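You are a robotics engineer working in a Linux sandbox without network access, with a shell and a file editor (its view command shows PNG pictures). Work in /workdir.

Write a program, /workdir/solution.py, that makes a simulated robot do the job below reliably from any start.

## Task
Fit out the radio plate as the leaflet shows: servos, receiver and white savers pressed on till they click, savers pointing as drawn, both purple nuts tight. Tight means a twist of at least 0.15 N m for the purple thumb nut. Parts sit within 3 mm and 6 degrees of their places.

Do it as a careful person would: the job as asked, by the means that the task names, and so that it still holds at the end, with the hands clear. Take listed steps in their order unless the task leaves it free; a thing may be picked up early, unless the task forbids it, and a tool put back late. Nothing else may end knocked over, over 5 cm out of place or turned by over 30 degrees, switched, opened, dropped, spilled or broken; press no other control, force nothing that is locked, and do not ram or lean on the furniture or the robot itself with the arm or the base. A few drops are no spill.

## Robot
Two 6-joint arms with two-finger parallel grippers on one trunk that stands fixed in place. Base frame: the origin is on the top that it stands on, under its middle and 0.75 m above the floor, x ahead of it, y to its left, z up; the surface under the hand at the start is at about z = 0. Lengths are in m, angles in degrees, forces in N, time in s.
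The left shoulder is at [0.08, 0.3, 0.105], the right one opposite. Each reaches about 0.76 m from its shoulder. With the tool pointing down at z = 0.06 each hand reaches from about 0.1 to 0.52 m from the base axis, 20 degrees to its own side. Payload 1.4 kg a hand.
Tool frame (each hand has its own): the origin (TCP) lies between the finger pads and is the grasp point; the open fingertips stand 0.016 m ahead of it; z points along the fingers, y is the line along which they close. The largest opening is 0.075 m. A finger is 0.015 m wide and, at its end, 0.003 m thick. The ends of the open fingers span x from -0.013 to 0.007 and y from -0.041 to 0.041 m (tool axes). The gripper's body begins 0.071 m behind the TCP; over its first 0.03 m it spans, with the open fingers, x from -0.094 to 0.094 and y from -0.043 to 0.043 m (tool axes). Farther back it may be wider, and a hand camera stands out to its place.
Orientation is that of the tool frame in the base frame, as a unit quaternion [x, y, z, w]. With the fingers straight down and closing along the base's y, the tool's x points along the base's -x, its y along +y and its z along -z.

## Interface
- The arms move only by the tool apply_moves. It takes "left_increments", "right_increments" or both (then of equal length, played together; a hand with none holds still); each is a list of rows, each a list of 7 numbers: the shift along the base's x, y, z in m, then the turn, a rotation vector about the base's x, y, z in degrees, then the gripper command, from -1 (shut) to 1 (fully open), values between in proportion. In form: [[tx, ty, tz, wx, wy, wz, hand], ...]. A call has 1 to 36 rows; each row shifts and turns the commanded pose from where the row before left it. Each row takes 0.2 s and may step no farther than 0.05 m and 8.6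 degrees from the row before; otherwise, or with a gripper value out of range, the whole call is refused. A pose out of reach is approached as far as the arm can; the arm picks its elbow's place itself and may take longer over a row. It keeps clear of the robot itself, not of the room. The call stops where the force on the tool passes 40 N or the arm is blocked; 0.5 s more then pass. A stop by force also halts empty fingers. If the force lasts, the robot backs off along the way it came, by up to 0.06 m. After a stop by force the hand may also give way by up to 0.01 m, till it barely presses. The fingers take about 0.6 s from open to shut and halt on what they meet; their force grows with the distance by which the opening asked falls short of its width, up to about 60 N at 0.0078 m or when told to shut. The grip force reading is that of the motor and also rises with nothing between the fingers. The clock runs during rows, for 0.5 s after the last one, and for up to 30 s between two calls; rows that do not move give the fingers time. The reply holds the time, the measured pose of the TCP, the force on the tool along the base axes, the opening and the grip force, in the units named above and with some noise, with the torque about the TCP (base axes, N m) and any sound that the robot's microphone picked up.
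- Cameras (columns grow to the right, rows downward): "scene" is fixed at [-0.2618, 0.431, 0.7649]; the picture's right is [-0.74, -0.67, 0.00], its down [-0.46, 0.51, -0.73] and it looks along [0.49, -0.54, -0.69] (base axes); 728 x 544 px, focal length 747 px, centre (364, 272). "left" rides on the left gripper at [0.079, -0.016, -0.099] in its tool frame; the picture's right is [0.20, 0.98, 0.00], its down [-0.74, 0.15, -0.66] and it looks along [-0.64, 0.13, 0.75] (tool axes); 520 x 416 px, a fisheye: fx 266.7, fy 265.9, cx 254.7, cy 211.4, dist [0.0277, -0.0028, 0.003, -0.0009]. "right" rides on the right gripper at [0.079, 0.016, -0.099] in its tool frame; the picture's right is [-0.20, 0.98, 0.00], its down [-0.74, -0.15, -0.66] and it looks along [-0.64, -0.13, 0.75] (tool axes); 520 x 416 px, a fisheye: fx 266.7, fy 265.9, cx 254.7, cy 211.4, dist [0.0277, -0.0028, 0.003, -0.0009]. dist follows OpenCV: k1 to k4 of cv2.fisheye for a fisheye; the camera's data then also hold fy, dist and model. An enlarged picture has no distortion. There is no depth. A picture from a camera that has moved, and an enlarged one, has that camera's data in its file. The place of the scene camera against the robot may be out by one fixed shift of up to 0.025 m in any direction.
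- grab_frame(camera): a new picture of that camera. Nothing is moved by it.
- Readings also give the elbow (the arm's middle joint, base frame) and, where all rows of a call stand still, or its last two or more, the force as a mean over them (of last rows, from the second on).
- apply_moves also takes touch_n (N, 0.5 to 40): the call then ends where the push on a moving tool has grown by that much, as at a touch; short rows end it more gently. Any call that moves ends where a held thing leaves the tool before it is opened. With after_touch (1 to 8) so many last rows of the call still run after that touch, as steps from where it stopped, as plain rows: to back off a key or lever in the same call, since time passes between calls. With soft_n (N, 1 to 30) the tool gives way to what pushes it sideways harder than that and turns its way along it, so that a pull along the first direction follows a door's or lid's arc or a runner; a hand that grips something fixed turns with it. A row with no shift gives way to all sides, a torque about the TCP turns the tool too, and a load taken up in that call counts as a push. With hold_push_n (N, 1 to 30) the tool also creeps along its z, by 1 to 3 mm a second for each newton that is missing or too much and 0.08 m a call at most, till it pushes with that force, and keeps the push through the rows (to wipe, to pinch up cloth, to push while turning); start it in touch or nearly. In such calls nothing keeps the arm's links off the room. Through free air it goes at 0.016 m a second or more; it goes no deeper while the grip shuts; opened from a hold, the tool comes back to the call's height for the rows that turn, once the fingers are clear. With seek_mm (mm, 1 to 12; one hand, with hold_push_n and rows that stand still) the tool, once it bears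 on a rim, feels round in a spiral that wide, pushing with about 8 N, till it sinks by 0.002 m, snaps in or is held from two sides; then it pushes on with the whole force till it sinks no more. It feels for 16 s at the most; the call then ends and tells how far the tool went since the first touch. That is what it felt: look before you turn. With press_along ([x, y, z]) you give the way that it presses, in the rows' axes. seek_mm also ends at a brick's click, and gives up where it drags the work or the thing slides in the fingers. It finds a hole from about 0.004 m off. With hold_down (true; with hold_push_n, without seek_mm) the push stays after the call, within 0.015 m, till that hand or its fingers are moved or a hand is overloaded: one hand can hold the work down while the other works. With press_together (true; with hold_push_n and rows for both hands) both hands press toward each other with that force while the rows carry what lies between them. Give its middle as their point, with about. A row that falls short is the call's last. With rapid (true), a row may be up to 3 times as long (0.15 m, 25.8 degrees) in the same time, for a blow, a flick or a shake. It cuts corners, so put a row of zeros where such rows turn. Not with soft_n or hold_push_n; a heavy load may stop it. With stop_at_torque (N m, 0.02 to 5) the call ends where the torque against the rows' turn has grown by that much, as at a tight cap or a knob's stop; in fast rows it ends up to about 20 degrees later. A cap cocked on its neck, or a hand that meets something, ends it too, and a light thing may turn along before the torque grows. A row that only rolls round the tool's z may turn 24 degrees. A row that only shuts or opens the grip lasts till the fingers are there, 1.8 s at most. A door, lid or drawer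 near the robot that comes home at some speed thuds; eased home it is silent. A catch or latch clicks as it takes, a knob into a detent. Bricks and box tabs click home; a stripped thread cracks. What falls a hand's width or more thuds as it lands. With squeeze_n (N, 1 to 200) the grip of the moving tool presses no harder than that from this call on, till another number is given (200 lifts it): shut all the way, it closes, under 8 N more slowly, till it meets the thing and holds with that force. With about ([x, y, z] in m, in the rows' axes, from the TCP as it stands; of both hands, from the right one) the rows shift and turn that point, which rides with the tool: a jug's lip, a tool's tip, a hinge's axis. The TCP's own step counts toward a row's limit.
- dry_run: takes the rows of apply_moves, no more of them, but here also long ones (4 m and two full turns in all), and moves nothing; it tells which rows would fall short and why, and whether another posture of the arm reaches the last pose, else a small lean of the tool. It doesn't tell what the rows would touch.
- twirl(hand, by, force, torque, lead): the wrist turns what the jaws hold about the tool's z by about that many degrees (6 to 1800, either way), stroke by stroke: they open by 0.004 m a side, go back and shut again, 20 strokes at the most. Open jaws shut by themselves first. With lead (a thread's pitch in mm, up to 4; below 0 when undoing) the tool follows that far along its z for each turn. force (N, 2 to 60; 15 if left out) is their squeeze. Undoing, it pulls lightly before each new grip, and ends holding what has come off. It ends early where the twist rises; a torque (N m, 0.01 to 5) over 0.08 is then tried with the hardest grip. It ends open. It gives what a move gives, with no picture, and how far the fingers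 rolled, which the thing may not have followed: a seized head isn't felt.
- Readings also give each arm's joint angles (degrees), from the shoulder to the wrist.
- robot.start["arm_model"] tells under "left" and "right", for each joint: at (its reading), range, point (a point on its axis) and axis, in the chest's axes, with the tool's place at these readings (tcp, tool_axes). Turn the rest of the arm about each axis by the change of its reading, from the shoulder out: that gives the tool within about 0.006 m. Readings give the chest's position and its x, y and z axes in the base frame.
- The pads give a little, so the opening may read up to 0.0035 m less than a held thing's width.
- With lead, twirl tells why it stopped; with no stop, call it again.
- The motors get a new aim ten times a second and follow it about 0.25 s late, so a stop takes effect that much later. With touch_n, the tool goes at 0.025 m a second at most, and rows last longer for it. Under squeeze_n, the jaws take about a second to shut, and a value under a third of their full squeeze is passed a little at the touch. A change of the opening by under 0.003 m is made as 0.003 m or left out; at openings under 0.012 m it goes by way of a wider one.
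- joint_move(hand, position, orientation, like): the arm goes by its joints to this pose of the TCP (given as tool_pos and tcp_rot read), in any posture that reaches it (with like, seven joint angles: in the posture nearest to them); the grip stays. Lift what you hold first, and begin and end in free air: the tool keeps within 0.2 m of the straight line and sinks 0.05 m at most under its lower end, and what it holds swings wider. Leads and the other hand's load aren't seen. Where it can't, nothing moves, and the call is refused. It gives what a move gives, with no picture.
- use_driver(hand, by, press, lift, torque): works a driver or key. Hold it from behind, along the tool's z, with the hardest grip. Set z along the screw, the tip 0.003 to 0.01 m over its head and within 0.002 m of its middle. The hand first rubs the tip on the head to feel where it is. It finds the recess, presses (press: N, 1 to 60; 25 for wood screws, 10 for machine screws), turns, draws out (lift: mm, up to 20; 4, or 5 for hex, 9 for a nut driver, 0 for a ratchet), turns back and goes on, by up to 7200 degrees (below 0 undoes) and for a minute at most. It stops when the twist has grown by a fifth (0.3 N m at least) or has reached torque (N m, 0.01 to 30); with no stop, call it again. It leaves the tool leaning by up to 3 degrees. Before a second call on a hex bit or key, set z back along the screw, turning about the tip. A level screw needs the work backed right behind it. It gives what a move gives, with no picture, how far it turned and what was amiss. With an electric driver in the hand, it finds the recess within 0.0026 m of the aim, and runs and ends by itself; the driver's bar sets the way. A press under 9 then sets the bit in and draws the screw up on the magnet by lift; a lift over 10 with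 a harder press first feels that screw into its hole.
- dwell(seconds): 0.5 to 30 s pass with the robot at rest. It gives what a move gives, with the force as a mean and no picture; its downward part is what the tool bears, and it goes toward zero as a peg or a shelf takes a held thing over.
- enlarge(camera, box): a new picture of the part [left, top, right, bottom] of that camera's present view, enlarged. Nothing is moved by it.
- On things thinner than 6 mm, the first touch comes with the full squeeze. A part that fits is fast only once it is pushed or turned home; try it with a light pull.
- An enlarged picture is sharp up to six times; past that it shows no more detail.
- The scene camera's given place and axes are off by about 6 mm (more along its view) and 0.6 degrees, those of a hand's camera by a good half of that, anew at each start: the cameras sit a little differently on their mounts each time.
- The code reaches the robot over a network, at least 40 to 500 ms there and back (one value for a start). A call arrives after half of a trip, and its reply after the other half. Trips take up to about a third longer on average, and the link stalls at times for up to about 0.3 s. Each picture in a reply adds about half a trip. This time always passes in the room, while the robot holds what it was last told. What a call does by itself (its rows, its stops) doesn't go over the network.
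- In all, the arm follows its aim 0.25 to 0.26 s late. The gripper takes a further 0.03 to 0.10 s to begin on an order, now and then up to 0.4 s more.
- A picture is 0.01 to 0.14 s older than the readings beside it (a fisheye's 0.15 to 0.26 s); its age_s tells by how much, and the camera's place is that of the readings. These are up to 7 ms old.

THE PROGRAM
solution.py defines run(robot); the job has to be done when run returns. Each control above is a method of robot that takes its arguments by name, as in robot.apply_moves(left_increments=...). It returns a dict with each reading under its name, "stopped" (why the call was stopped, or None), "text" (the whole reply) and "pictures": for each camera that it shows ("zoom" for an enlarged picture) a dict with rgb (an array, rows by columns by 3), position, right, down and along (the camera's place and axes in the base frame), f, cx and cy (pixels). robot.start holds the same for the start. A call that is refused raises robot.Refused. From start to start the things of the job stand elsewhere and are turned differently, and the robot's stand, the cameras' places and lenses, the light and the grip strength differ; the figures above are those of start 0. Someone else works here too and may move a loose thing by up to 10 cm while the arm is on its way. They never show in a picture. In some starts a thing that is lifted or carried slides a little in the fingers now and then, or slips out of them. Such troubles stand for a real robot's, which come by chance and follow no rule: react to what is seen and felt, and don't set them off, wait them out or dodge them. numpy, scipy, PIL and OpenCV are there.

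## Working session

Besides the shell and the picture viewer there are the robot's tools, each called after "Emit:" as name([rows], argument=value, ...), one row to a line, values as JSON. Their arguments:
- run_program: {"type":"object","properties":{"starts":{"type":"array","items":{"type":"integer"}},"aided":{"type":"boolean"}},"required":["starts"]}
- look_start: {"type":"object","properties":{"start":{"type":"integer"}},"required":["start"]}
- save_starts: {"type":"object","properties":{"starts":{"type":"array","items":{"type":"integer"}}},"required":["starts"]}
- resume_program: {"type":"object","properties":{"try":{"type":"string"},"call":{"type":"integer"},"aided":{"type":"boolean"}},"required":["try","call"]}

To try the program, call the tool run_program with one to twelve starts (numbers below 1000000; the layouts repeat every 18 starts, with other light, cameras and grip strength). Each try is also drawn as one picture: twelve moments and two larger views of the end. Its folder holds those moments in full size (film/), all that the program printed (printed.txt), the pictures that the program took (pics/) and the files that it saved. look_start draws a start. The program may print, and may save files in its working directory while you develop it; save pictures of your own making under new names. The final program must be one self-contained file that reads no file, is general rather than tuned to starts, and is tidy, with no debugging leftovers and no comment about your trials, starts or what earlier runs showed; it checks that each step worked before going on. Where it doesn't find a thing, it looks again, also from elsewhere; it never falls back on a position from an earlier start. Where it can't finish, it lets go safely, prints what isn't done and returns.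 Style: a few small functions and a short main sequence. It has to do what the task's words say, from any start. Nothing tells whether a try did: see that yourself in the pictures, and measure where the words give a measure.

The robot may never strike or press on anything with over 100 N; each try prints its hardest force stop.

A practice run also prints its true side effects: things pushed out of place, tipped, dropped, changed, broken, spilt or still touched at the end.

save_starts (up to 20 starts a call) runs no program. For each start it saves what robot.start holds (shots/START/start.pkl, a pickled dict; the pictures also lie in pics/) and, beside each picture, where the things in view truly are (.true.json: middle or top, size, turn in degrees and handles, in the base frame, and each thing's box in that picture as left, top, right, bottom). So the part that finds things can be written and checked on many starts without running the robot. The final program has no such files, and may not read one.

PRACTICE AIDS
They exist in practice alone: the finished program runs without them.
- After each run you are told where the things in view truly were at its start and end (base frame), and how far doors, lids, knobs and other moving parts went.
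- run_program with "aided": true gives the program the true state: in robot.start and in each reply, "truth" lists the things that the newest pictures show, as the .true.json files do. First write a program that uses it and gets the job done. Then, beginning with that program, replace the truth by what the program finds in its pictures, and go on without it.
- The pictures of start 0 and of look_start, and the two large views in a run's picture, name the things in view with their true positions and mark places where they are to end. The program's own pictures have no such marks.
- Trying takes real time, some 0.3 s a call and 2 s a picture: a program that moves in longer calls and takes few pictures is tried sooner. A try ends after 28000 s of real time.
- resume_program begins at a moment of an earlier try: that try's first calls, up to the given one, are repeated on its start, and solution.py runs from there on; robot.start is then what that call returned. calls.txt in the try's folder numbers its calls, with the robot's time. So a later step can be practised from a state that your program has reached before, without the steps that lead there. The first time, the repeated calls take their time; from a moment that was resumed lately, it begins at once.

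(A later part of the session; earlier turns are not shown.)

```bash
cd /workdir && cat src/f_parts.py src/g_bench.py
```

```text
# ---------------------------------------------------------------- the parts and how they can be held

UPRIGHT = np.eye(4)
ROLLS = [turned(UPRIGHT, k * np.pi / 2 * Y, 14.5 * MM * Z) for k in (1, -1, 2)]
PRINTED_AREA = np.dstack([*np.meshgrid(np.arange(-6, 6, 0.25), np.arange(-23, 23, 0.25)), np.full((184, 48), 29)]) * MM
STEEP_TILTS = (0, -15, 15, -30, 30, -40, 40, -45, 45)
ON_ITS_SIDE = [pose((-way * 19 * MM, 0, 10 * MM), turn(way * np.pi / 2 * Y)) for way in (1, -1)]


class Grasp:
    """A pose of the tool in a part's frame. The fingertips straddle `point` and stay `floor` above the table."""

    def __init__(self, rest, point, heading, tilt, width, floor):
        axes = turn(heading * DEG * Z) @ turn(tilt * DEG * Y) @ DOWN
        tip = np.r_[put(rest, np.array(point) * MM)[:2], (floor + 6 * abs(np.sin(tilt * DEG))) * MM]
        self.pose = inv(rest) @ pose(tip - axes @ [-MM, 0, FINGERTIP], axes)
        self.rest, self.tilt, self.width, self.drawback = rest, tilt, width * MM, 0.0
        self.opening = min(self.width + 16 * MM, FULL_OPENING)


def grasps(rest, point, headings, width, floor, tilts=(0, -12, 12, -24, 24)):
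    return [Grasp(rest, point, heading, tilt, width, floor) for heading in headings for tilt in tilts]


class Part:
    """It is fitted with one of `holds`; `spares` only serve to move it about on the table.

    `symmetry` counts the turns at which it looks the same; `entry` is how far it goes down into its place.
    Besides upright it can lie in `rests`, and in `rolls`, which only its print tells from upright.
    One that `swivels` has a round hub, so neither the fingers nor its seat set the way it points."""

    def __init__(self, name, shape, holds, spares, symmetry, entry, rests=(), rolls=(), clicks=False, swivels=False,
                 threaded=False):
        self.name, self.shape, self.symmetry = name, shape, symmetry
        self.grasps, self.fitting_grasps = holds + spares, [grasp for grasp in holds if abs(grasp.tilt) <= 12]
        self.entry, self.clicks, self.swivels, self.threaded = entry * MM, clicks, swivels, threaded
        self.rests, self.unlike_rests, self.rolls = [UPRIGHT, *rests, *rolls], [UPRIGHT, *rests], rolls
        self.colour, self.radius = name.split()[0], norm(shape.hull - shape.middle).max()
        self.pose = self.place = None

    def discourage(self, grasp, amount):
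        """Adds to the drawback of a grasp and of those like it."""
        for other in self.grasps:
            other.drawback += amount * max(0, 1 - norm(gap(grasp.pose, other.pose) / np.repeat([0.04, 50 * DEG], 3)))

    def twins(self, T):
        return [T @ flat(0, 0, 2 * np.pi * k / self.symmetry) for k in range(self.symmetry)]

    def lyings(self, spot, rests=None, step=12):
        """The ways in which it may lie with its middle over a spot on the table."""
        rests = rests or self.unlike_rests
        return [flat(*spot[:2], yaw * DEG) @ pose(-put(rest, self.shape.middle) * [1, 1, 0]) @ rest
                for rest in rests for yaw in range(0, 360 // (self.symmetry if len(rests) == 1 else 1), step)]

    def rolled_as_printed(self, T, view):
        """The roll of T that has the print where it shows, or else out of sight, on a side rather than below."""
        def likelihood(rolled):
            points = put(rolled, PRINTED_AREA)
            if unit(view.eye - points.mean((0, 1))) @ rolled[:3, 2] < 0.4:
                return 0.015 + 0.001 * round(rolled[2, 2])
            light = view.sample(view.tones[..., 0], points, 1).astype(np.float32)
            return (cv2.morphologyEx(light, cv2.MORPH_BLACKHAT, np.ones((9, 9))) > 0.03 * light).mean()

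        return max((T @ roll for roll in (UPRIGHT, *self.rolls)), key=likelihood) if self.rolls else T

    @property
    def middle(self):
        return put(self.pose, self.shape.middle)

    def rest_of(self, T):
        return max(self.rests, key=lambda rest: rest[2, :3] @ T[2, :3])

    def levelled(self, T):
        """The nearest pose in which the part lies level."""
        M = T[:3, :3] @ self.rest_of(T)[:3, :3].T
        axes = turn(np.arctan2(M[1, 0] - M[0, 1], M[0, 0] + M[1, 1]) * Z) @ self.rest_of(T)[:3, :3]
        return pose(put(T, self.shape.middle) - axes @ self.shape.middle, axes)


def servo(colour):
    holds, spares = grasps(UPRIGHT, (0, 2, 0), (90, 270), 20, 29.5), []
    for rest in ON_ITS_SIDE:
        spares += grasps(rest, (0, 0, 27.1), (0, 180), 54, 2.5, STEEP_TILTS)
        spares += grasps(rest, (0, 12, 19), (90, 270), 38, 4) + grasps(rest, (0, -10, 22), (90, 270), 43.5, 3)
        spares += grasps(rest, (0, 0, 12), [180 * (rest[0, 2] > 0)], 40, 4, (0, -12, 12))
    return Part(colour + " servo", servo_shape(), holds, spares, 1, 25.5, ON_ITS_SIDE, clicks=True)


def receiver():
    holds = grasps(UPRIGHT, (0, 0, 0), (90, 270), 26, 9.5) + grasps(UPRIGHT, (0, 0, 0), (0, 180), 36, 9.5)
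    return Part("green receiver", receiver_shape(), holds, [], 1, 6, clicks=True)


def battery():
    holds, spares = grasps(UPRIGHT, (0, 0, 0), (90, 270), 29, 12.5), []
    for rest in (UPRIGHT, *ROLLS):
        spares += grasps(rest, (0, 0, 14.5), (0, 180), 52, 8, STEEP_TILTS)
        spares += [grasp for y in (-14, 14) for grasp in grasps(rest, (0, y, 14.5), (90, 270), 29, 10, (0, -24, 24))]
    return Part("orange battery", battery_shape(), holds, spares, 2, 9, rolls=ROLLS)


def bar():
    holds = grasps(UPRIGHT, (0, 0, 0), (90, 270), 18, 1.5)
    spares = [grasp for y in (-33, -18, 18, 33) for grasp in grasps(UPRIGHT, (0, y, 0), (90, 270), 18, 2)]
    return Part("yellow bar", bar_shape(), holds, spares, 2, 17.5)


def nut():
    holds = grasps(UPRIGHT, (0, 0, 0), range(0, 360, 30), 24, 5)
    return Part("purple nut", nut_shape(), holds, [], 12, 9.5, threaded=True)


def saver():
    """Its arm has to show beside the fingers; with that pointing at the camera, its distance is hard to tell."""
    holds = grasps(UPRIGHT, (0, 0, 0), [*range(-15, 200, 30), 270], 15, 4.5)
    part = Part("white saver", saver_shape(), holds, [], 1, 5.5, clicks=True, swivels=True)
    for heading, amount in ((90, 8), (270, 3), (-15, 1.5), (195, 1.5)):
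        part.discourage(Grasp(UPRIGHT, (0, 0, 0), heading, 0, 15, 4.5), amount)
    return part


def in_plate(x, y, z):
    return pose(np.array([x, y, z]) * MM)


# ---------------------------------------------------------------- choosing grasps

REGRASP_COST = 10.0
SLANTS = ((0, 0, 0), (10, 5, 0), (10, 0, -10), (10, 0, 10), (20, 10, 0), (22, 0, -20), (22, 0, 20))  # cost, lean, twist


def stance_cost(arm, T, grasp, obstacles, lift):
    """What speaks against holding the tool at T and `lift` above it; infinite if that cannot be done."""
    low = arm.reaches(T) if T[2, 2] < -0.6 else None
    high = None if low is None else arm.reaches(raised(T, lift))
    if high is None:
        return np.inf
    depth, risk = obstacles.risk(arm, low, hand_points(grasp.opening))
    depth = max(depth, 0.005 - room_from_robot(arm, high))
    slack = np.minimum([low, high] - JOINT_RANGE[:, 0], JOINT_RANGE[:, 1] - [low, high]).min(0)
    strain = (1 - slack / np.radians([15, 15, 25, 15, 15, 15])).clip(0).sum()
    cost = risk * (1 + risk / 50) + 3 * strain + 5 * (1 + T[2, 2]) + 2 * (not arm.calibrated)
    return cost if depth <= 0 else cost + 40 + 5 * depth / MM if depth < 0.01 else np.inf


def askew(arm, T, lean, twist):
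    """The tool pose leaned about the fingertips, so that the arm need not stretch as far, and twisted about them."""
    tip = put(T, FINGERTIP * Z)
    return turned(turned(T, twist * DEG * Z, tip), lean * DEG * unit(np.cross(tip - arm.foot, Z)), tip)


def best_pick(arm, part, grasp, obstacles):
    """Cost, lean and twist of a pick; where the hand has no room to stand square, the fingers square the part up."""
    best = np.inf, 0, 0
    for extra, lean, twist in SLANTS if grasp.rest is part.rest_of(part.pose) else ():
        if extra < best[0] and (grasp.width < 0.03 or not twist):
            T = askew(arm, part.pose @ grasp.pose, lean, twist)
            best = min(best, (extra + stance_cost(arm, T, grasp, obstacles, 0.03), lean, twist))
    return best


def free_spots(obstacles, part, count=8):
    """Places on the table with room for a part, some way apart."""
    spots = np.array(list(product(np.arange(0.16, 0.42, 0.02), np.arange(-0.5, 0.2, 0.02), [0])))
    room, chosen = obstacles.room[cells(spots)], []
    for spot in spots[np.argsort(-room)][np.sort(-room) < -part.radius - 0.006]:
        if all(norm(spot - other) > 0.07 for other in chosen):
            chosen.append(spot)
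    return chosen[:count]


def plan(arms, part, goal, obstacles):
    """The first move of the best way to the goal, with stops on the table to turn the part or change hands.

    Gives the arm, the grasp, its lean and twist, and where to take the part (None for the goal)."""
    holds = list(product(arms, part.grasps))
    drawbacks = np.array([grasp.drawback for _, grasp in holds])
    picks = np.array([best_pick(arm, part, grasp, obstacles) for arm, grasp in holds])
    endings = np.full(len(holds), np.inf)
    for k, (arm, grasp) in enumerate(holds):
        for T in part.twins(goal) if grasp in part.fitting_grasps else ():
            cost = stance_cost(arm, T @ grasp.pose, grasp, obstacles, part.entry + 0.015) + abs(grasp.tilt) / 4
            endings[k] = min(endings[k], cost)
    onward, stops = endings, [None] * len(holds)
    if (picks[:, 0] + drawbacks + endings).min() > REGRASP_COST:
        now = part.rest_of(part.pose)
        rests = [rest for rest in part.rests if rest is now or rest[2, 2] > now[2, 2] + 0.5]
        places = [T for spot in free_spots(obstacles, part) for T in part.lyings(spot, rests, 15)]
        there = np.array([[stance_cost(arm, T @ grasp.pose, grasp, obstacles, 0.03) for arm, grasp in holds]
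                          for T in places])
        made_for = np.array([[grasp.rest is part.rest_of(T) for _, grasp in holds] for T in places])
        for _ in range(3 if places else 0):
            by_stop = there + np.where(made_for, there + drawbacks + onward, np.inf).min(1)[:, None] + REGRASP_COST
            onward = np.minimum(endings, by_stop.min(0))
            stops = [places[k] if better else None for k, better in zip(by_stop.argmin(0), onward < endings)]
    totals = picks[:, 0] + drawbacks + onward
    if not np.isfinite(totals.min()):
        raise Setback("no way to take it to its place")
    return *holds[totals.argmin()], picks[totals.argmin(), 1:], stops[totals.argmin()]
# ---------------------------------------------------------------- the bench: what is known, and how to look

FROM_AFAR, ON_TABLE = trust((6, 6, 0.5), (0.8, 0.8, 8)), trust((6, 6, 3), (0.8, 0.8, 8))
IN_HAND = trust((4, 0.5, 4), (1.5, 6, 1.5))
IN_FRONT = (np.abs(GRID[..., 0] - 0.25) < 0.17) & (np.abs(GRID[..., 1]) < 0.35)
VIEWING_RANGE = np.radians([[-95, -35, 55, 0, 0, -10], [40, 35, 135, 0, 0, 10]])
LOOKOUTS = ((0.38, 0.08), (0.38, 0.3), (0.14, 0.1), (0.3, -0.04), (0.25, 0.45))  # ahead, and out to the arm's side


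class Bench:
    """The arms, the plate and the parts. The joints' offsets and the plate's pose are estimated together."""

    def __init__(self, robot, parts):
        self.parts, self.scene, self.arms = parts, Camera(robot, "scene"), [Arm(robot, "right"), Arm(robot, "left")]
        self.state, self.doubt = np.zeros(21), block_diag(*(arm.first_doubt() for arm in self.arms), np.eye(3))
        self.bare, self.plate_in_doubt = np.zeros(GRID_SIZE, bool), False
        self.random = np.random.default_rng(0)

    @property
    def plate(self):
        return flat(*self.state[18:])

    def things(self, without=None):
        return [(PLATE, self.plate)] + [(part.shape, part.pose if part.place is None else self.plate @ part.place)
                                        for part in self.parts if part is not without and part.pose is not None]

    def obstacles(self, without=None):
        """The arms keep to the strip of table that they and the parts stand on."""
        sideways = [arm.foot[1] + 0.03 * arm.outward for arm in self.arms]
        sideways += [part.middle[1] for part in self.parts if part.pose is not None]
        strip = (GRID[..., 1] > min(sideways) - 0.04) & (GRID[..., 1] < max(sideways) + 0.04)
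        robot = [(TRUNK, np.eye(4)), *((PEDESTAL, pose(arm.foot)) for arm in self.arms)]
        return Obstacles(robot + self.things(without), self.bare & strip)

    @property
    def fitted_plate(self):
        """The plate's model, with the edges hidden that the parts on it hide."""
        shape = copy(PLATE)
        shape.planes = PLATE.planes + [planes @ inv(part.place) for part in self.parts if part.place is not None
                                       for planes in part.shape.planes]
        return shape

    def move(self, arm, goal):
        """Takes the arm to these joint angles through free air."""
        points, part = hand_points(arm.opening), None
        if arm.carry:
            part = arm.carry.part
            points = np.vstack([hand_points(round(arm.width, 3)), put(arm.carry.held, part.shape.hull)])
        if not arm.follow(route(arm, goal, self.obstacles(part), points)) or np.abs(arm.joints - goal).max() > 4 * DEG:
            raise Setback("a move was cut short")

    def park(self, arm):
        if not arm.parked:
            self.move(arm, PARKED)
            arm.parked = True

    def travel(self, arm, T, height=0.0):
        """Takes the tool to a pose, or to a height above it, after the other arm has made way."""
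        self.park(self.arms[1 - self.arms.index(arm)])
        goal = arm.reaches(T, margin=DEG)
        if goal is None:
            raise Setback("out of reach")
        arm.parked = False
        self.move(arm, lifted(arm, goal, height))

    def face(self, arm, target, distance, roll=None):
        """Takes the arm to a safe posture in which the hand points at a target from about this far."""
        obstacles, choices = self.obstacles(), []
        for q in self.random.uniform(*VIEWING_RANGE, (600, 6)):
            q[0], q[5] = q[0] * arm.outward, q[5] + (arm.joints[5] if roll is None else roll)
            ahead, aside, up = (target - linkage(arm.foot, q)[1][3]) @ turn(q[0] * Z)
            q[3] = np.arctan2(-ahead, -up) + np.pi - q[1] - q[2]
            q[4] = np.pi / 2 - np.arctan2(aside, np.hypot(ahead, up) - WRIST)
            q = np.clip(q - arm.offsets, *(JOINT_RANGE + [7 * DEG, -7 * DEG]).T) + arm.offsets
            T = tool_at(arm.foot, q)
            seen_at = put(inv(T), target) - [-0.03, 0, distance]
            if T[2, 3] > 0.15 and norm(seen_at) < 0.3:
                depth, risk = obstacles.risk(arm, q, hand_points(FULL_OPENING))
                wish = norm(seen_at / [0.02, 0.02, 0.04]) + np.arccos(-T[2, 2]) / (20 * DEG)
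                choices.append((wish + 5 * risk + 1e3 * (depth > -0.03), q))
        if not choices:
            raise Setback("no place to look from")
        self.travel(arm, tool_at(arm.foot, min(choices, key=lambda choice: choice[0])[1]))

    def find_plate(self):
        """Finds the plate with the scene camera; gives its pose as that camera has it."""
        view, shape, prior = self.scene.picture(), self.fitted_plate, trust(15, (1, 1, 8))
        yaws = np.arange(0, 360, 10) * DEG
        match = max((recognise(shape, [flat(x, y, yaw) for yaw in yaws], view, 0.085, prior, finalists=3)
                     for x, y in product((0.12, 0.27, 0.42), np.arange(-0.4, 0.4, 0.15))),
                    key=lambda match: match.score * min(match.support, 250))
        guesses = [match.pose @ flat(x * MM, 0, yaw) for x in (0, -22, 22, -44, 44) for yaw in (0, np.pi)]
        match = recognise(shape, guesses, self.scene.zoom(put(match.pose, PLATE.hull), 0.05), 0.012, prior, finalists=6)
        view = self.scene.zoom(put(match.pose, PLATE.hull), 0.015)
        match = recognise(shape, [match.pose], view, 0.005, prior)
        if match.score < 0.45:
            raise Setback("the plate is not to be seen")
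        self.state[18:] = *match.pose[:2, 3], np.arctan2(*match.pose[1::-1, 0])
        self.doubt[18:], self.doubt[:, 18:] = 0, 0
        self.doubt[18:, 18:] = np.diag([0.015, 0.015, 0.7 * DEG]) ** 2
        return match.pose

    def learn(self, arm, plate_seen):
        """Kalman update from the plate as the arm has just seen it."""
        joints, foot = np.split(9 * self.arms.index(arm) + np.arange(9), [6])
        reading, tool_on_plate = arm.joints - arm.offsets, inv(plate_seen) @ arm.tool

        def error(x):
            return gap(tool_at(arm.given_foot + x[foot], reading + x[joints]), flat(*x[18:]) @ tool_on_plate)

        x, noise = self.state, np.linalg.inv(trust(0.7, 0.25))
        for k in range(4):
            J = np.array([(error(x + 1e-6 * e) - error(x)) / 1e-6 for e in np.eye(21)]).T
            if k == 0 and arm.calibrated:
                shifted = error(x) @ np.linalg.solve(J @ self.doubt @ J.T + noise, error(x)) > 60
                self.doubt[18:, 18:] += np.diag([1, 1, 10]) ** 2 * (0.02 if shifted else 0.0003) ** 2
            gain = self.doubt @ J.T @ np.linalg.inv(J @ self.doubt @ J.T + noise)
            x = self.state - gain @ (error(x) + J @ (self.state - x))
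        self.state, self.doubt = x, self.doubt - gain @ J @ self.doubt
        arm.offsets, arm.foot = x[joints], arm.given_foot + x[foot]
        return arm.tool @ inv(tool_on_plate)

    def see_plate(self, arm, reach=0.008, screens=(), near=None):
        """The plate's pose as this arm's camera has it; `near` is the place on it that matters."""
        deck = np.c_[rectangle(0, 0, 96, 44), np.full(4, DECK)] * MM
        if near is not None:
            deck[:, 0] = deck[:, 0].clip(*np.clip(near[0, 3], -0.04, 0.04) + [-0.056, 0.056])
        view = arm.zoom(put(self.plate, deck), reach)
        guesses, prior = [self.plate], trust(4, 1)
        if reach > 0.015:
            shifts = product(*[(0, -0.5 * reach, 0.5 * reach)[:3 if reach > 0.03 else 1]] * 2, (0, -0.012, 0.012))
            guesses = [pose(shift) @ self.plate @ flat(0, 0, yaw * DEG)
                       for shift in shifts for yaw in (0, -4, 4, -8, 8)]
            reach, prior = max(0.5 * reach, 0.02), trust(15, 4)
        shape, screens = self.fitted_plate, [*arm.screens, *screens]
        match = recognise(shape, guesses, view, reach, prior, screens, finalists=8)
        if match.score < 0.64:
            starts = [pose(3 * MM * way) @ self.plate for way in (0 * X, X, -X, Y, -Y, -Z)]
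            match = best_of([match, *(Match([(shape, view)], T, prior, None, screens) for T in starts)])
        self.plate_in_doubt = match.score < 0.55 or match.support < 60
        if match.score < (0.5 if len(guesses) > 1 else 0.45) or match.support < 60:
            raise Setback("the plate is not where it was")
        return self.learn(arm, match.pose)

    def calibrate(self, arm):
        """Learns the arm's offsets from several views of the plate, and fixes those that would shift the map."""
        if arm.calibrated:
            return
        arm.find_mount()
        reaches = [0.08, 0.04, 0.02, 0.02, 0.02, 0.02]
        for roll, distance in [(0, 0.2), (-45, 0.16), (-90, 0.12), (10, 0.12), (50, 0.2), (90, 0.12)] * 2:
            with suppress(Setback):
                if reaches:
                    self.face(arm, put(self.plate, DECK * MM * Z), distance, roll * DEG)
                    self.see_plate(arm, reaches[0])
                    reaches.pop(0)
        if reaches:
            raise Setback("the plate is not to be seen")
        for k in 9 * self.arms.index(arm) + np.array([0, 6, 7]):
            self.doubt = self.doubt - np.outer(self.doubt[k], self.doubt[k]) / self.doubt[k, k]
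        arm.calibrated = True

    def map_table(self, camera):
        """Adds the table that a camera sees to the map of what is bare; gives the picture and the table's pixels."""
        view, known = camera.picture(), self.bare if self.bare.any() else IN_FRONT
        wood = wood_in(view, GRID[known], camera.clear_pixels(view))
        seen = cv2.erode(np.uint8(view.sample(wood, GRID, False) & view.overlooks(GRID)), disc(6 * MM))
        labels = cv2.connectedComponents(seen)[1]
        self.bare |= np.isin(labels, labels[known & (seen > 0)])
        self.bare |= cv2.dilate(height_map(self.things()), disc(14 * MM)) > 0
        return view, wood

    def survey(self, camera):
        """Looks for the parts that are missing, and for those whose places show empty."""
        view, wood = self.map_table(camera)
        for part in self.parts:
            if part.place is None and not any(arm.carry and arm.carry.part is part for arm in self.arms):
                spots = patches(view, wood, part.colour, part.shape)
                if part.pose is None:
                    self.identify(camera, part, spots)
                elif view.sample(wood, part.middle, False) and all(norm(spot - part.middle) > 0.025 for spot in spots):
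                    self.identify(camera, part, [part.middle, *spots])

    def identify(self, camera, part, spots):
        """Takes a closer look at the spots where nothing is known to be, for the one that has the part's shape."""
        taken, best, reach = height_map(self.things(part)) > 0, 0.56, max(0.012, part.radius / 2)
        known = [put(T, shape.middle) for shape, T in self.things(part)]
        for spot in [spot for spot in spots if not taken[cells(spot[None])]][:4]:
            view = camera.zoom([spot], part.radius + reach + 0.004)
            match = recognise(part.shape, part.lyings(spot), view, reach, FROM_AFAR, camera.screens, finalists=8)
            say('identify', part.name, spot / MM, '%.2f/%d' % (match.score, match.support))
            middle = put(match.pose, part.shape.middle)
            if match.merit > best and all(norm(middle - other) > 0.018 for other in known):
                part.pose, best = part.levelled(match.pose), match.merit
            if best > 0.65:
                return

    def search(self, parts):
        """Looks about, with one camera after the other, till these parts are found."""
        self.survey(self.scene)
        for arm, lookout in product(self.arms, LOOKOUTS):
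            if all(part.pose is not None for part in parts):
                return
            self.look_out(arm, *lookout)
            self.survey(self.scene)

    def look_out(self, arm, ahead, out):
        self.calibrate(arm)
        self.face(arm, np.array([ahead, out * arm.outward, 0]), 0.22)
        self.survey(arm)

    def look_about(self, arm):
        for lookout in LOOKOUTS[:3]:
            self.look_out(arm, *lookout)

    def get_ready(self):
        """Finds the plate, ties the right arm and the scene camera to it, and finds the parts."""
        arm, scene_on_plate = self.arms[0], inv(self.find_plate()) @ self.scene.mount
        self.scene.mount = self.plate @ scene_on_plate
        self.map_table(self.scene)
        self.calibrate(arm)
        self.park(arm)
        self.scene.mount = self.plate @ scene_on_plate
        self.bare[:] = False
        self.survey(self.scene)
        self.look_about(arm)
        self.search(self.parts)

    def take_stock(self):
        """Gets the arms out of the way and looks where things are now."""
        for arm in self.arms:
            self.park(arm)
        for afresh in (False, True):
            if self.plate_in_doubt and self.arms[0].calibrated:
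                with suppress(Setback):
                    if afresh:
                        self.park(self.arms[0])
                        self.find_plate()
                    self.face(self.arms[0], put(self.plate, DECK * MM * Z), 0.16)
                    self.see_plate(self.arms[0], 0.025)

    def see_loose(self, arm, part, reach=0.02):
        """Measures a part on the table from close by."""
        view, before = arm.zoom(put(part.pose, part.shape.hull), reach), part.pose
        guesses = [raised(turned(before, yaw * DEG * Z, part.middle), z * MM) for yaw in (0, -8, 8) for z in (0, -5, 5)]
        match = recognise(part.shape, guesses, view, reach, ON_TABLE, arm.screens, finalists=6)
        other = recognise(part.shape, part.lyings(part.middle), view, reach, ON_TABLE, arm.screens, finalists=8)
        say('loose', part.name, '%.2f %.2f' % (match.score, other.score), gap(match.pose, other.pose) / U)
        match = other if other.score > match.score + 0.03 else match
        part.pose = part.rolled_as_printed(part.levelled(match.pose), view) if match.merit > 0.45 else None
        if part.pose is None or norm(gap(before, part.pose)[3:]) > 20 * DEG:
            raise Setback("it does not lie as it did")

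    def see_held(self, arm, part, held):
        """The part's pose in the tool's frame."""
        view = arm.zoom(put(arm.tool @ held, part.shape.hull), 6 * MM)
        view.pose = arm.mount
        screens = [(fingers_shape(arm.width), np.eye(4)), (PLATE, inv(arm.tool) @ self.plate)]
        match = recognise(part.shape, [held], view, 3 * MM, IN_HAND, screens, held)
        if match.score < 0.6:
            guesses = [turned(raised(held, z * MM), pitch * DEG * Y, 10 * MM * Z)
                       for z in (-5, 0, 5) for pitch in range(-30, 31, 6)]
            match = best_of([match, recognise(part.shape, guesses, view, 8 * MM, IN_HAND, screens, held)])
        if part.swivels:
            match = swivelled(part.shape, match, view, IN_HAND, screens)
        if match.score < 0.4 or part.swivels and match.support < 135:
            raise Setback("it is not in the fingers as it should be")
        return match.pose

    def see_placed(self, arm, part, place):
        """Checks a part that has been let go at its place; how far it is from the camera is the least sure."""
        plate = self.see_plate(arm, screens=[(part.shape, self.plate @ place)], near=place)
        view = arm.zoom(put(plate @ place, part.shape.hull), 8 * MM)
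        guesses = [raised(plate @ place, z * MM) for z in (0, 5, 10)]
        screens = [*arm.screens, (PLATE, plate)]
        match = recognise(part.shape, guesses, view, 4 * MM, trust(4, 4), screens)
        if part.swivels:
            match = swivelled(part.shape, match, view, trust(4, (1, 1, 4)), screens)
        part.pose = self.plate @ inv(plate) @ match.pose
        off, ray = gap(plate @ place, match.pose), unit(match.pose[:3, 3] - view.eye)
        say('placed', off / U, norm(off[:3] - 0.6 * (off[:3] @ ray) * ray) / MM)
        if norm(off[:3] - 0.6 * (off[:3] @ ray) * ray) > 3 * MM or norm(off[3:]) > 5 * DEG:
            raise Setback("it does not lie in its place")
```

```bash
cd /workdir && cat tmp/f.sh; . tmp/f.sh; f 046_start253 990 1012; echo ------; f 046_start254 600 630; echo -----; f 046_start256 350 368
```

```text
f () 
{ 
    awk -v a=$2 -v b=$3 '{n=substr($1,2,length($1)-2)+0; if(n>=a&&n<=b)print}' runs/$1/log.txt | sed -E 's/, array\(\[[^]]*\]\), array\(\[[^]]*\]\), array\(\[[^]]*\]\)\)//; s/\(array//' | cut -c1-${4:-150}
}
[990] see_plate score 0.80/259 ([-0.4, -0.1,  1. , -0.2, -0.2, -0. ]) 1.0s
[994] twist 1 0.3
[995] twist 2 0.44
[996] twist 3 0.46
[997] NUT -0.035 2364 True
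[999] CHECKPOINT 9
[999] STEP 10 t 2229.8
[1000] PLAN white saver left -12 [0. 0.] None
[1003] loose white saver 0.62 0.62 [ 0.  -0.1 -0.1  0.  -0.   0. ]
[1003] see_loose score 0.62/229 [344.8 -89.1   8.8] 1.4s
[1009] SETBACK something is in the way
------
[602] twist 1 0.27
[603] twist 2 0.44
[604] twist 3 0.47
[605] NUT -0.035 2301 True
[607] CHECKPOINT 9
[607] STEP 10 t 1420.0
[608] PLAN white saver right 0 [0. 0.] None
[610] loose white saver 0.79 0.79 [-0. -0. -0. -0.  0. -0.]
[610] see_loose score 0.79/228 [387.9 -85.2   5.8] 1.5s
[613] lower -9.01188324231493
[613] SETBACK something is in the way
[619] PLAN white saver right 0 [0. 0.] None
[621] loose white saver 0.77 0.77 [-0.  0.  0.  0.  0.  0.]
[621] see_loose score 0.77/231 [386.8 -84.2   5.6] 1.7s
[624] lower -10.200026645677703
[624] SETBACK something is in the way
[630] PLAN white saver right 0 [0. 0.] None
-----
[353] see_held score 0.75/228 [ 0.  -0.  -0.   0.1  0.1  0. ] 1.1s
[354] see_plate score 0.79/172 ([-0.5, -0.3,  0. , -0.1,  0.3,  0. ]) 1.4s
[354] OFF green re [ 3.3  3.6 10.3  0.  -0.2 -0.1] F [0.8, -0.8, 1.8] de -1.3
[356] see_held score 0.72/227 [-0.3  0.1  0.4 -0.2 -0.1 -0.1] 1.2s
[357] see_plate score 0.80/171 ([-0.3, -0. , -0.2, -0.1,  0.2,  0. ]) 1.5s
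[357] OFF green re [ 3.3  3.6  6.6  0.   0.  -0. ] F [2.1, -1.1, 11.2] de -1.3
[364] SETBACK something is in the way
```

```bash
cd /workdir && . tmp/f.sh; f 046_start256 290 420 | grep -v see_ ; echo; f 046_start254 607 680 | grep -v see_held; cat tmp/geo.py | head -40; ./py tmp/geo.py 046_start254 608 635 right | head -60
```

```text
[294] OFF green re [ 1.8 -0.   8.9  0.3 -0.5 -0. ] F [1.3, 0.0, 1.6] de -1.3
[302] OFF green re [ 2.5  2.3 11.   0.6 -0.6  0.2] F [0.2, 0.4, 1.3] de -1.3
[310] OFF green re [ 3.   2.2 11.2  0.3 -0.6 -0. ] F [0.7, -0.7, 1.9] de -1.3
[318] OFF green re [ 2.8  0.6 10.6  0.3 -0.2  0.1] F [1.1, -1.0, 1.3] de -1.3
[321] OFF green re [ 2.6  1.   6.8  0.6 -0.3  0.1] F [2.4, -0.2, 9.5] de -1.3
[330] OFF green re [ 2.1  2.7 11.1 -0.1 -0.  -0. ] F [1.6, -0.7, 1.6] de -1.3
[338] OFF green re [ 2.9  2.5 12.1  0.2 -0.2 -0.1] F [0.8, -1.0, 2.7] de -1.3
[346] OFF green re [ 2.8  2.6 12.1  0.2 -0.1 -0. ] F [0.5, -0.8, 1.2] de -1.3
[354] OFF green re [ 3.3  3.6 10.3  0.  -0.2 -0.1] F [0.8, -0.8, 1.8] de -1.3
[357] OFF green re [ 3.3  3.6  6.6  0.   0.  -0. ] F [2.1, -1.1, 11.2] de -1.3
[364] SETBACK something is in the way
[376] PLAN green receiver right 0 [0. 0.] None
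[378] loose green receiver 0.86 0.86 [-0. -0.  0. -0.  0.  0.]
[380] lower 0.8126668709144657
[383] too deep 1.9
[386] OFF green re [-1.6 -1.7 58.8  0.   0.7  0.1] F [0.6, 0.4, 2.0] de 0.0
[393] OFF green re [-0.3 -0.7  7.3  0.   0.2  0.2] F [0.0, -0.8, 2.5] de 0.0
[396] OFF green re [-0.1 -0.1  1.2  0.1 -0.3  0.2] F [1.4, -1.0, 5.3] de 0.0
[398]   >> apply_moves heard: snap
[398] press 12 [ 0.2  0.2 -1.1  0.  -0.1 -0.2] [1.4, 0.0, 7.7]
[400] CHECKPOINT 4
[400] STEP 5 t 789.4
[401] PLAN orange battery right 0 [0. 0.] None
[403] loose orange battery 0.85 0.85 [ 0.  0. -0.  0. -0. -0.]
[407] lower 0.8082706518005127
[410] too deep 0.5
[413] OFF orange b [-0.7 -0.6 55.6 -0.9  0.4 -0.1] F [3.5, 1.9, 1.1] de 0.0

[607] CHECKPOINT 9
[607] STEP 10 t 1420.0
[608] PLAN white saver right 0 [0. 0.] None
[610] loose white saver 0.79 0.79 [-0. -0. -0. -0.  0. -0.]
[610] see_loose score 0.79/228 [387.9 -85.2   5.8] 1.5s
[613] lower -9.01188324231493
[613] SETBACK something is in the way
[619] PLAN white saver right 0 [0. 0.] None
[621] loose white saver 0.77 0.77 [-0.  0.  0.  0.  0.  0.]
[621] see_loose score 0.77/231 [386.8 -84.2   5.6] 1.7s
[624] lower -10.200026645677703
[624] SETBACK something is in the way
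[630] PLAN white saver right 0 [0. 0.] None
[632] loose white saver 0.80 0.80 [-0. -0. -0. -0.  0. -0.]
[632] see_loose score 0.80/231 [386.4 -83.5   5.6] 1.8s
[635] lower -1.6749883922830033
[638] too deep -1.5
[641] see_plate score 0.87/195 ([-0.5,  0.5,  1.6,  0.2,  0.6,  0.2]) 1.9s
[641] OFF white sa [ 1.2 -1.6 46.2  0.9 -0.4 -0.5] F [1.8, 2.1, 0.9] de 0.0
[646] see_plate score 0.85/176 ([-1.1,  0.7,  0.9,  0.2,  0.6,  0. ]) 1.8s
[646] OFF white sa [ 0.7  0.3  7.8  0.2 -0.  -0.2] F [0.7, -0.3, 1.7] de 0.0
[649] see_plate score 0.84/175 ([-0.9,  0.8,  0.7,  0.2,  0.4, -0. ]) 2.4s
[649] OFF white sa [-0.3  0.3  3.6 -0.   0.  -0.1] F [-0.1, 2.3, 7.8] de 0.0
[651]   >> apply_moves heard: snap
[651] press 12 [-0.   0.1 -0.8  0.1 -0.3 -0.1] [-0.3, 0.2, 12.0]
[654] see_plate score 0.85/192 ([-1.1,  0. ,  1.2,  0.2,  0.7, -0. ]) 1.3s
[655] placed [-0.1  0.1  1.1  0.5 -0.1 -0.2] 0.7514988622468305
[655] see_placed score 0.85/192  3.0s
[655] CHECKPOINT 10
[655] STEP 11 t 1519.1
[656] PLAN white saver right 0 [0. 0.] None
[659] loose white saver 0.73 0.73 [ 0.1 -0.  -0.1 -0.   0.   0. ]
[659] see_loose score 0.73/230 [ 72.8 106.7  10.4] 1.8s
[661] lower 0.432205435338312
[664] too deep -0.3
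[667] see_plate score 0.84/177 ([ 0.4, -1.3,  0.1, -0. , -0.2, -0.2]) 2.2s
[667] OFF white sa [-1.4  1.6 48.1  1.1  1.3  0.6] F [1.3, 1.9, 0.9] de 0.0
[673] see_plate score 0.86/160 ([ 0.3,  0. ,  0.5,  0. , -0.3,  0.1]) 1.9s
[673] OFF white sa [ 1.5 -0.1  7.1  0.1 -0.3  0.1] F [0.7, -0.7, 2.3] de 0.0
[676] see_plate score 0.74/162 ([ 0.4, -1.5,  0.4, -0.2,  0.1,  0. ]) 2.5s
[676] OFF white sa [-1.9 -0.6  7.4  0.   0.1  0.2] F [1.5, -1.1, 1.7] de 0.0
[679] see_plate score 0.86/159 ([-0.1,  0.2,  0.2,  0. , -0.3,  0.1]) 1.6s
[679] OFF white sa [ 1.8  0.4  9.2 -0.5 -0.2 -0.5] F [0.6, -0.7, 1.7] de 0.0
from sol import *; from harness import load; import sys,pickle
np.set_printoptions(precision=1,suppress=True,linewidth=220)
run=sys.argv[1]; b=pickle.load(open('runs/%s/ck_1.pkl'%run,'rb')); side=sys.argv[4] if len(sys.argv)>4 else 'right'
arm=[a for a in b.arms if a.name==side][0]
for n,name,k,r in load('runs/'+run):
    if int(sys.argv[2])<=n<=int(sys.argv[3]) and side+'_tool_pos' in r:
        q=joints_for(arm.given_foot,arm.pose_in(r))+arm.offsets; T,P,A=linkage(arm.foot,q)
        H=put(T,HAND_BODY)
        print(n,name[:5],'q',q/DEG,'tcp',T[:3,3]/MM,'elbow',P[2]/MM,'j4',P[3]/MM,'j5',P[4]/MM,'cam',(T@arm.mount)[:3,3]/MM,'low',H[H[:,2].argmin()]/MM,'F',r[side+'_contact_force'])
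609 apply q [28.4 36.8 73.4 69.1 90.3 18.7] tcp [387.4 -99.7  55.6] elbow [ 207.6 -212.2  324.7] j4 [428.  -92.9 296.4] j5 [428.7 -92.5 222.4] cam [309.5 -96.6 150.9] low [373.  -56.4 126.5] F [-5.4, -1.8, -0.4]
611 apply q [28.7 38.1 74.2 66.6 90.2 19.3] tcp [391.1 -94.9  42.5] elbow [ 211.4 -209.2  321. ] j4 [430.3 -89.4 283.6] j5 [431.5 -88.7 209.6] cam [312.6 -91.8 137.3] low [ 391.2 -140.7  113.2] F [0.4, -0.1, 2.2]
612 apply q [28.8 38.7 74.1 66.7 90.3 19.5] tcp [390.2 -94.5  39.1] elbow [ 213.1 -207.8  319.3] j4 [431.4 -87.7 279.9] j5 [431.9 -87.4 205.9] cam [312.5 -90.7 134.6] low [376.3 -51.1 110. ] F [-0.9, -1.3, 2.2]
613 apply q [29.4 38.8 75.7 65.5 91.6 20.1] tcp [386.9 -95.3  31.4] elbow [ 212.4 -205.9  319.1] j4 [428.2 -84.1 272.1] j5 [428.2 -84.1 198.1] cam [309.  -89.3 126.6] low [372.8 -50.2 101.2] F [-1.0, -0.3, 6.4]
614 apply q [29.5 38.7 76.1 64.9 91.6 20.1] tcp [387.4 -94.9  30. ] elbow [ 212.2 -206.   319.2] j4 [427.8 -84.2 270.8] j5 [428.  -84.1 196.8] cam [309.1 -89.2 124.8] low [373.  -49.9  99.8] F [-1.8, -0.7, 4.7]
615 joint q [29.5 38.6 76.1 65.1 91.6 20.1] tcp [387.1 -94.9  30.8] elbow [ 211.9 -206.1  319.5] j4 [427.5 -84.2 271.6] j5 [427.7 -84.1 197.6] cam [308.8 -89.2 125.6] low [372.7 -49.9 100.6] F [-0.5, -0.4, 1.1]
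616 apply q [29.5 38.3 70.5 71.7 91.6 20. ] tcp [386.9 -95.2  58. ] elbow [ 210.9 -206.6  320.4] j4 [429.6 -83.  298.3] j5 [429.1 -83.2 224.3] cam [309.5 -89.  153.6] low [373.1 -49.8 127.7] F [0.4, -0.4, -2.2]
617 apply q [29.4 38.3 70.5 71.6 91.5 20. ] tcp [387.  -95.1  58.2] elbow [ 210.9 -206.8  320.5] j4 [429.7 -83.2 298.5] j5 [429.2 -83.5 224.5] cam [309.6 -89.1 153.8] low [373.2 -49.8 127.9] F [-0.4, -0.4, -2.4]
618 apply q [ -0.  -13.1  96.   74.1  90.2   0.6] tcp [ 300.3 -297.4  221.9] elbow [  11.  -297.   370.3] j4 [ 246.6 -297.1  460.3] j5 [ 275.6 -297.1  392.2] cam [ 193.7 -280.1  281.1] low [ 171.1 -325.9  269.2] F [1.3, 1.9, 2.8]
620 apply q [26.8 35.1 76.7 67.6 90.4 46.9] tcp [388.5 -91.9  52.7] elbow [ 204.5 -219.5  329.1] j4 [ 427.4 -106.9  293.5] j5 [ 428.  -106.6  219.5] cam [322.4 -50.8 148.2] low [ 366.6 -132.   123.6] F [-4.5, -1.8, -0.7]
622 apply q [26.7 35.7 79.  64.6 90.6 46.9] tcp [390.2 -92.7  38.9] elbow [ 206.5 -218.9  327.6] j4 [ 427.8 -107.7  279.9] j5 [ 428.7 -107.2  205.9] cam [323.7 -51.3 133.9] low [ 367.8 -132.6  109.7] F [1.4, -0.8, 1.4]
623 apply q [26.7 35.8 79.2 64.6 90.4 47. ] tcp [389.  -92.6  37.9] elbow [ 206.8 -218.8  327.4] j4 [ 427.9 -107.8  278.7] j5 [ 428.5 -107.5  204.7] cam [323.2 -51.2 133.3] low [ 367.  -132.5  108.7] F [0.4, 0.6, 1.2]
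624 apply q [26.9 35.7 80.6 63.5 90.3 47. ] tcp [385.8 -91.9  32.3] elbow [ 206.3 -218.1  327.6] j4 [ 425.8 -106.5  272.9] j5 [ 426.1 -106.4  198.9] cam [320.2 -50.6 128. ] low [395.2 -47.3 103.2] F [-2.1, -0.1, 6.3]
625 apply q [26.9 36.  80.9 63.1 90.3 47. ] tcp [385.8 -92.3  29.2] elbow [ 207.2 -217.8  326.8] j4 [ 426.3 -106.7  269.7] j5 [ 426.4 -106.6  195.7] cam [320.4 -50.9 125. ] low [395.3 -47.6 100. ] F [-1.6, -0.9, 5.8]
626 joint q [26.9 35.8 81.  63.1 90.3 47. ] tcp [385.6 -92.4  29.9] elbow [ 206.7 -218.1  327.3] j4 [ 426.  -107.1  270.4] j5 [ 426.1 -107.   196.4] cam [320.1 -51.2 125.7] low [395.1 -47.9 100.8] F [-0.3, -1.4, 0.4]
627 apply q [26.8 35.4 75.4 69.9 90.3 46.9] tcp [385.2 -93.1  57.3] elbow [ 205.5 -219.   328.3] j4 [ 429.  -106.1  297.3] j5 [ 428.1 -106.6  223.3] cam [321.1 -51.2 153.8] low [489.7 -82.4 127.2] F [0.7, 0.0, -2.4]
628 apply q [26.8 35.3 75.5 69.8 90.2 46.9] tcp [385.3 -93.   57.6] elbow [ 205.1 -219.2  328.7] j4 [ 428.5 -106.4  297.7] j5 [ 427.9 -106.7  223.7] cam [321.  -51.3 154. ] low [489.6 -82.4 127.8] F [0.6, 0.1, -2.5]
629 apply q [  0.2 -13.2  96.   74.   90.7   0.9] tcp [ 300.4 -297.6  222.3] elbow [  10.8 -297.1  370.3] j4 [ 246.3 -296.5  460.5] j5 [ 275.4 -296.4  392.5] cam [ 193.8 -279.5  281.1] low [ 172.  -265.3  269.2] F [2.2, 0.7, 3.5]
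631 apply q [32.3 38.9 70.3 70.1 90.4 -7.4] tcp [389.6 -91.2  54.2] elbow [ 208.  -197.9  318.8] j4 [420.3 -63.8 295. ] j5 [421.1 -63.3 221. ] cam [ 320.1 -126.8  149.4] low [355.3 -60.5 124.7] F [-5.1, -2.3, -1.2]
633 apply q [31.9 39.  73.4 67.  90.3 -8. ] tcp [389.6 -94.1  39.8] elbow [ 209.  -198.5  318.4] j4 [420.6 -66.5 280.6] j5 [421.3 -66.1 206.6] cam [ 320.5 -130.2  135.2] low [355.2 -63.6 110.5] F [-0.5, -1.7, 2.2]
634 apply q [32.2 39.2 73.4 66.8 90.5 -7.9] tcp [389.1 -92.5  37.9] elbow [ 209.2 -197.2  317.7] j4 [420.  -64.3 278.6] j5 [420.6 -63.9 204.6] cam [ 320.1 -128.4  133.4] low [354.6 -61.9 108.4] F [0.1, -0.1, 1.2]
635 apply q [32.3 40.  75.4 64.3 90.6 -7.7] tcp [388.7 -92.9  24.1] elbow [ 211.5 -195.6  315.4] j4 [420.3 -63.7 264.5] j5 [420.6 -63.5 190.5] cam [ 319.8 -128.2  119.9] low [354.4 -61.8  94.5] F [-0.7, -0.8, 3.3]
```

```bash
cd /workdir && cat dev.py | head -150
```

```text
"""Development hooks: logging and overlays."""
import sys,time,os,pickle,traceback; sys.path.insert(0,'/workdir')
import sol
from sol import *
from harness import Log
from PIL import Image
np.set_printoptions(precision=1,suppress=True,linewidth=250)
U=np.r_[[MM]*3,[DEG]*3]
class S: n=0; robot=None; bench=None; step=0; truth={}
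def say(*a):
    with open('log.txt','a') as f: print('[%d]'%S.robot.n,*a,file=f)
sol.say=say; sol.U=U
def overlay(tag,view,items,screens=()):
    img=view.rgb.copy()
    for shape,T in items:
        for u in visible_edges(shape,T,view,screens)[1]: cv2.circle(img,tuple(np.round(u*16).astype(int)),10,(0,255,0),-1,cv2.LINE_AA,4)
    cv2.putText(img,'%d %s'%(S.robot.n,tag),(3,16),0,.55,(255,0,255),2)
    os.makedirs('ov',exist_ok=True); Image.fromarray(img).save('ov/%04d_%s.jpg'%(S.robot.n,tag.split()[0]),quality=85)
best={}
_M=Match.__init__
def M(self,sightings,start,prior,expected=None,screens=(),**k):
    _M(self,sightings,start,prior,expected,screens,**k)
    if 'm' not in best or self.score>best['m'].score: best.update(m=self,s=sightings,screens=screens,n=S.robot.n)
Match.__init__=M
def watch(cls,name,show):
    f=getattr(cls,name)
    def g(*a,**k):
        best.clear(); out=None; t=time.time(); ok=False
        try:
            out=f(*a,**k); ok=True; return out
        finally:
            if 'm' in best:
                m=best['m']; shape,view=best['s'][0]; overlay('%s %.2f'%(name,m.score),view,[(shape,m.pose)],best['screens'])
                if name.startswith('see'):
                    pic={k:v for k,v in S.pic.items() if k!='rgb'}
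                    with open('fits.pkl','ab') as f_: pickle.dump(dict(n=S.robot.n,what=name,shape=getattr(shape,'tag','plate'),pic=pic,cam=view.pose,pose=m.pose,score=m.score,plate=a[0].plate,tool=a[1].tool,width=a[1].width),f_)
                say(name,'score %.2f/%d'%(m.score,m.support),show(out,*a) if ok else 'FAILED','%.1fs'%(time.time()-t))
    setattr(cls,name,g)
watch(Arm,'find_mount',lambda o,arm:arm.mount[:3,3]/MM)
watch(Bench,'find_plate',lambda o,b:b.state[18:]/[MM,MM,DEG])
watch(Bench,'identify',lambda o,b,c,part,s:part.name)
watch(Bench,'see_plate',lambda o,b,arm,*a:(gap(b.plate,o)/U,b.state[18:]/[MM,MM,DEG],arm.offsets/DEG,(arm.foot-arm.given_foot)/MM))
watch(Bench,'see_loose',lambda o,b,arm,part,*a:part.middle/MM)
watch(Bench,'see_held',lambda o,b,arm,part,held:gap(held,o)/U)
watch(Bench,'see_placed',lambda o,*a:'')
_call=Arm.call
PLAIN=('stops so far','left_','right_','chest','t:','right joints','left joints')
def call(self,control,**k):
    if S.robot.n>S.limit: say('CALL LIMIT'); raise Stop()
    r=_call(self,control,**k); extra=[l for l in r['text'].split('\n') if not l.startswith(PLAIN)]
    if extra: say('  >>',control,' | '.join(extra))
    return r
Arm.call=call
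def wrap(robot):
    S.robot=Log(robot); return S.robot
def tell(robot,*keys):
    r=robot.grab_frame(camera='scene')
    say('truth',[(t['name'][:9],t['centre'],t['yaw'],t['tilt']) for t in r.get('truth',[]) if t['name'].startswith(keys)])
_View=View.__init__
def V(self,picture,cam):
    _View(self,picture,cam); S.pic=picture
View.__init__=V
_Part=Part.__init__
def P_(self,name,shape,*a,**k):
    _Part(self,name,shape,*a,**k); shape.tag=name.split()[1]
Part.__init__=P_
_off=Carry.offset
def off(self,place):
    o=_off(self,place); say('OFF',self.part.name[:8],o/U,'F',self.arm.reply[self.arm.name+'_contact_force'],'de %.1f'%(self.depth_error/MM)); return o
Carry.offset=off
_press=Arm.press
def press(self,f):
    T=self.tool; _press(self,f); say('press',f,gap(T,self.tool)/U,self.reply[self.name+'_contact_force'])
Arm.press=press
def mapimg(b,name):
    o=b.obstacles(); img=np.zeros((*GRID_SIZE,3),np.uint8); img[b.bare]=(200,170,110); img[~b.bare]=np.clip(o.unseen[~b.bare,None]*[900,0,0]+60,0,255); img[o.known>0]=(0,0,255)
    Image.fromarray(img[::-1,::-1][60:430,130:800]).save(name)
def checkpoint(tag,b):
    hold=[b.scene,*b.arms]; r=b.scene.robot
    for a in hold: a.robot=None
    pickle.dump(b,open('ck_%s.pkl'%tag,'wb')); say('CHECKPOINT',tag)
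    for a in hold: a.robot=r
def restore(robot,run,tag):
    """The bench as saved, with freshly built parts."""
    b=pickle.load(open('/workdir/runs/%s/ck_%s.pkl'%(run,tag),'rb'))
    for a in [b.scene,*b.arms]: a.robot=robot
    return b
_attempt=sol.attempt
def attempt(bench,name,step,*a):
    if S.step==0 and getattr(S,'resume',None):
        old=restore(S.robot,S.resume[0],S.resume[1])
        for p,q in zip(bench.parts,old.parts): p.pose,p.place,p.turned=q.pose,q.place,getattr(q,'turned',0)
        old.parts=bench.parts; bench.__dict__.update(old.__dict__)
    S.step+=1; S.bench=bench
    if getattr(S,'resume',None) and S.step<=S.resume[1]: return
    if S.step>S.last: raise Stop()
    if S.step in S.skip: return
    say('STEP',S.step,'t',max(x.reply['t'] for x in bench.arms)); _attempt(bench,name,step,*a); checkpoint(S.step,bench)
    if S.step==1:
        mapimg(bench,'map.png'); T=S.robot.start.get('truth',[])
        for p in bench.parts:
            if p.pose is None: say('FOUND',p.name,None); continue
            c=[t for t in T if t['name'].startswith(p.colour)]
            if c:
                t=min(c,key=lambda t:norm(p.middle-t['centre'])); say('FOUND',p.name,(p.middle-t['centre'])/MM,'yaw %d'%((np.arctan2(*p.pose[1::-1,1])/DEG-90-t['yaw']+180)%360-180))
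sol.attempt=attempt
class Stop(Exception): pass
def go(robot,last=99,resume=None,skip=(),limit=1100):
    S.last,S.resume,S.skip,S.limit=last,resume,skip,limit
    try: sol.run(wrap(robot))
    except Stop: pass
    except Exception: say(traceback.format_exc()); print(traceback.format_exc()[-600:])
```

```bash
cd /workdir && . tmp/f.sh; grep -n "too deep\|SETBACK\|PLAN\|lower" runs/046_start253/log.txt | cut -c1-140 | sed -n 1,60p
```

```text
44:[46] PLAN blue servo right 0 [0. 0.] [319.1  -9.   10. ]
47:[50] lower -0.2264854102608585
49:[53] too deep -1.0
51:[61] PLAN blue servo right -45 [0. 0.] [300. -20.   0.]
54:[65] lower -0.40177618225438816
56:[68] too deep -1.7
58:[76] PLAN blue servo left 0 [0. 0.] None
66:[102] PLAN blue servo left 0 [0. 0.] None
69:[107] lower 0.5782007373485928
71:[110] too deep 1.2
88:[130] PLAN red servo right 12 [0. 0.] [ 182. -100.   10.]
91:[135] lower 1.0144155560658057
93:[138] too deep 0.5
95:[147] PLAN red servo right -40 [0. 0.] [220. -40.   0.]
98:[153] lower 0.48039118507768247
100:[156] too deep -0.3
102:[165] PLAN red servo left 0 [0. 0.] None
105:[170] lower 0.13521067192633768
107:[173] too deep 0.1
124:[195] PLAN green receiver left 0 [0. 0.] None
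127:[199] lower 0.8836222010246072
129:[202] too deep 1.0
146:[222] PLAN orange battery right 0 [0. 0.] None
149:[228] lower 0.4827087554635512
151:[231] too deep 0.7
157:[239] SETBACK the plate is not where it was
162:[259] PLAN orange battery right 0 [0. 0.] None
165:[263] lower -0.3730053115744078
167:[266] too deep -11.6
168:[271] lower -0.9558751139823063
281:[427] SETBACK it does not go in
283:[439] PLAN orange battery right 0 [0. 0.] None
286:[443] lower -0.30933591944422995
289:[447] SETBACK it is not in the fingers as it should be
290:[453] PLAN orange battery right 0 [0. 0.] None
293:[459] lower 0.21439326506637185
295:[462] too deep 0.0
317:[486] PLAN yellow bar right 0 [0. 0.] None
320:[490] lower -0.9612166299287628
322:[493] too deep -0.5
347:[525] PLAN purple nut right 0 [0. 0.] None
350:[530] lower 0.9604528754632857
352:[533] too deep 0.3
370:[560] PLAN purple nut right 0 [0. 0.] None
373:[565] lower 0.1156347615216477
375:[568] too deep -1.4
567:[1000] PLAN white saver left -12 [0. 0.] None
570:[1009] SETBACK something is in the way
571:[1015] PLAN white saver left 12 [0. 0.] None
574:[1019] lower -4.382197868357081
575:[1020] lower 4.227123654005464
576:[1021] lower -3.0438915563259195
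578:[1024] too deep -2.9
598:[1046] PLAN white saver left 0 [0. 0.] None
601:[1053] lower -1.7911756513539523
603:[1056] too deep -2.6
```

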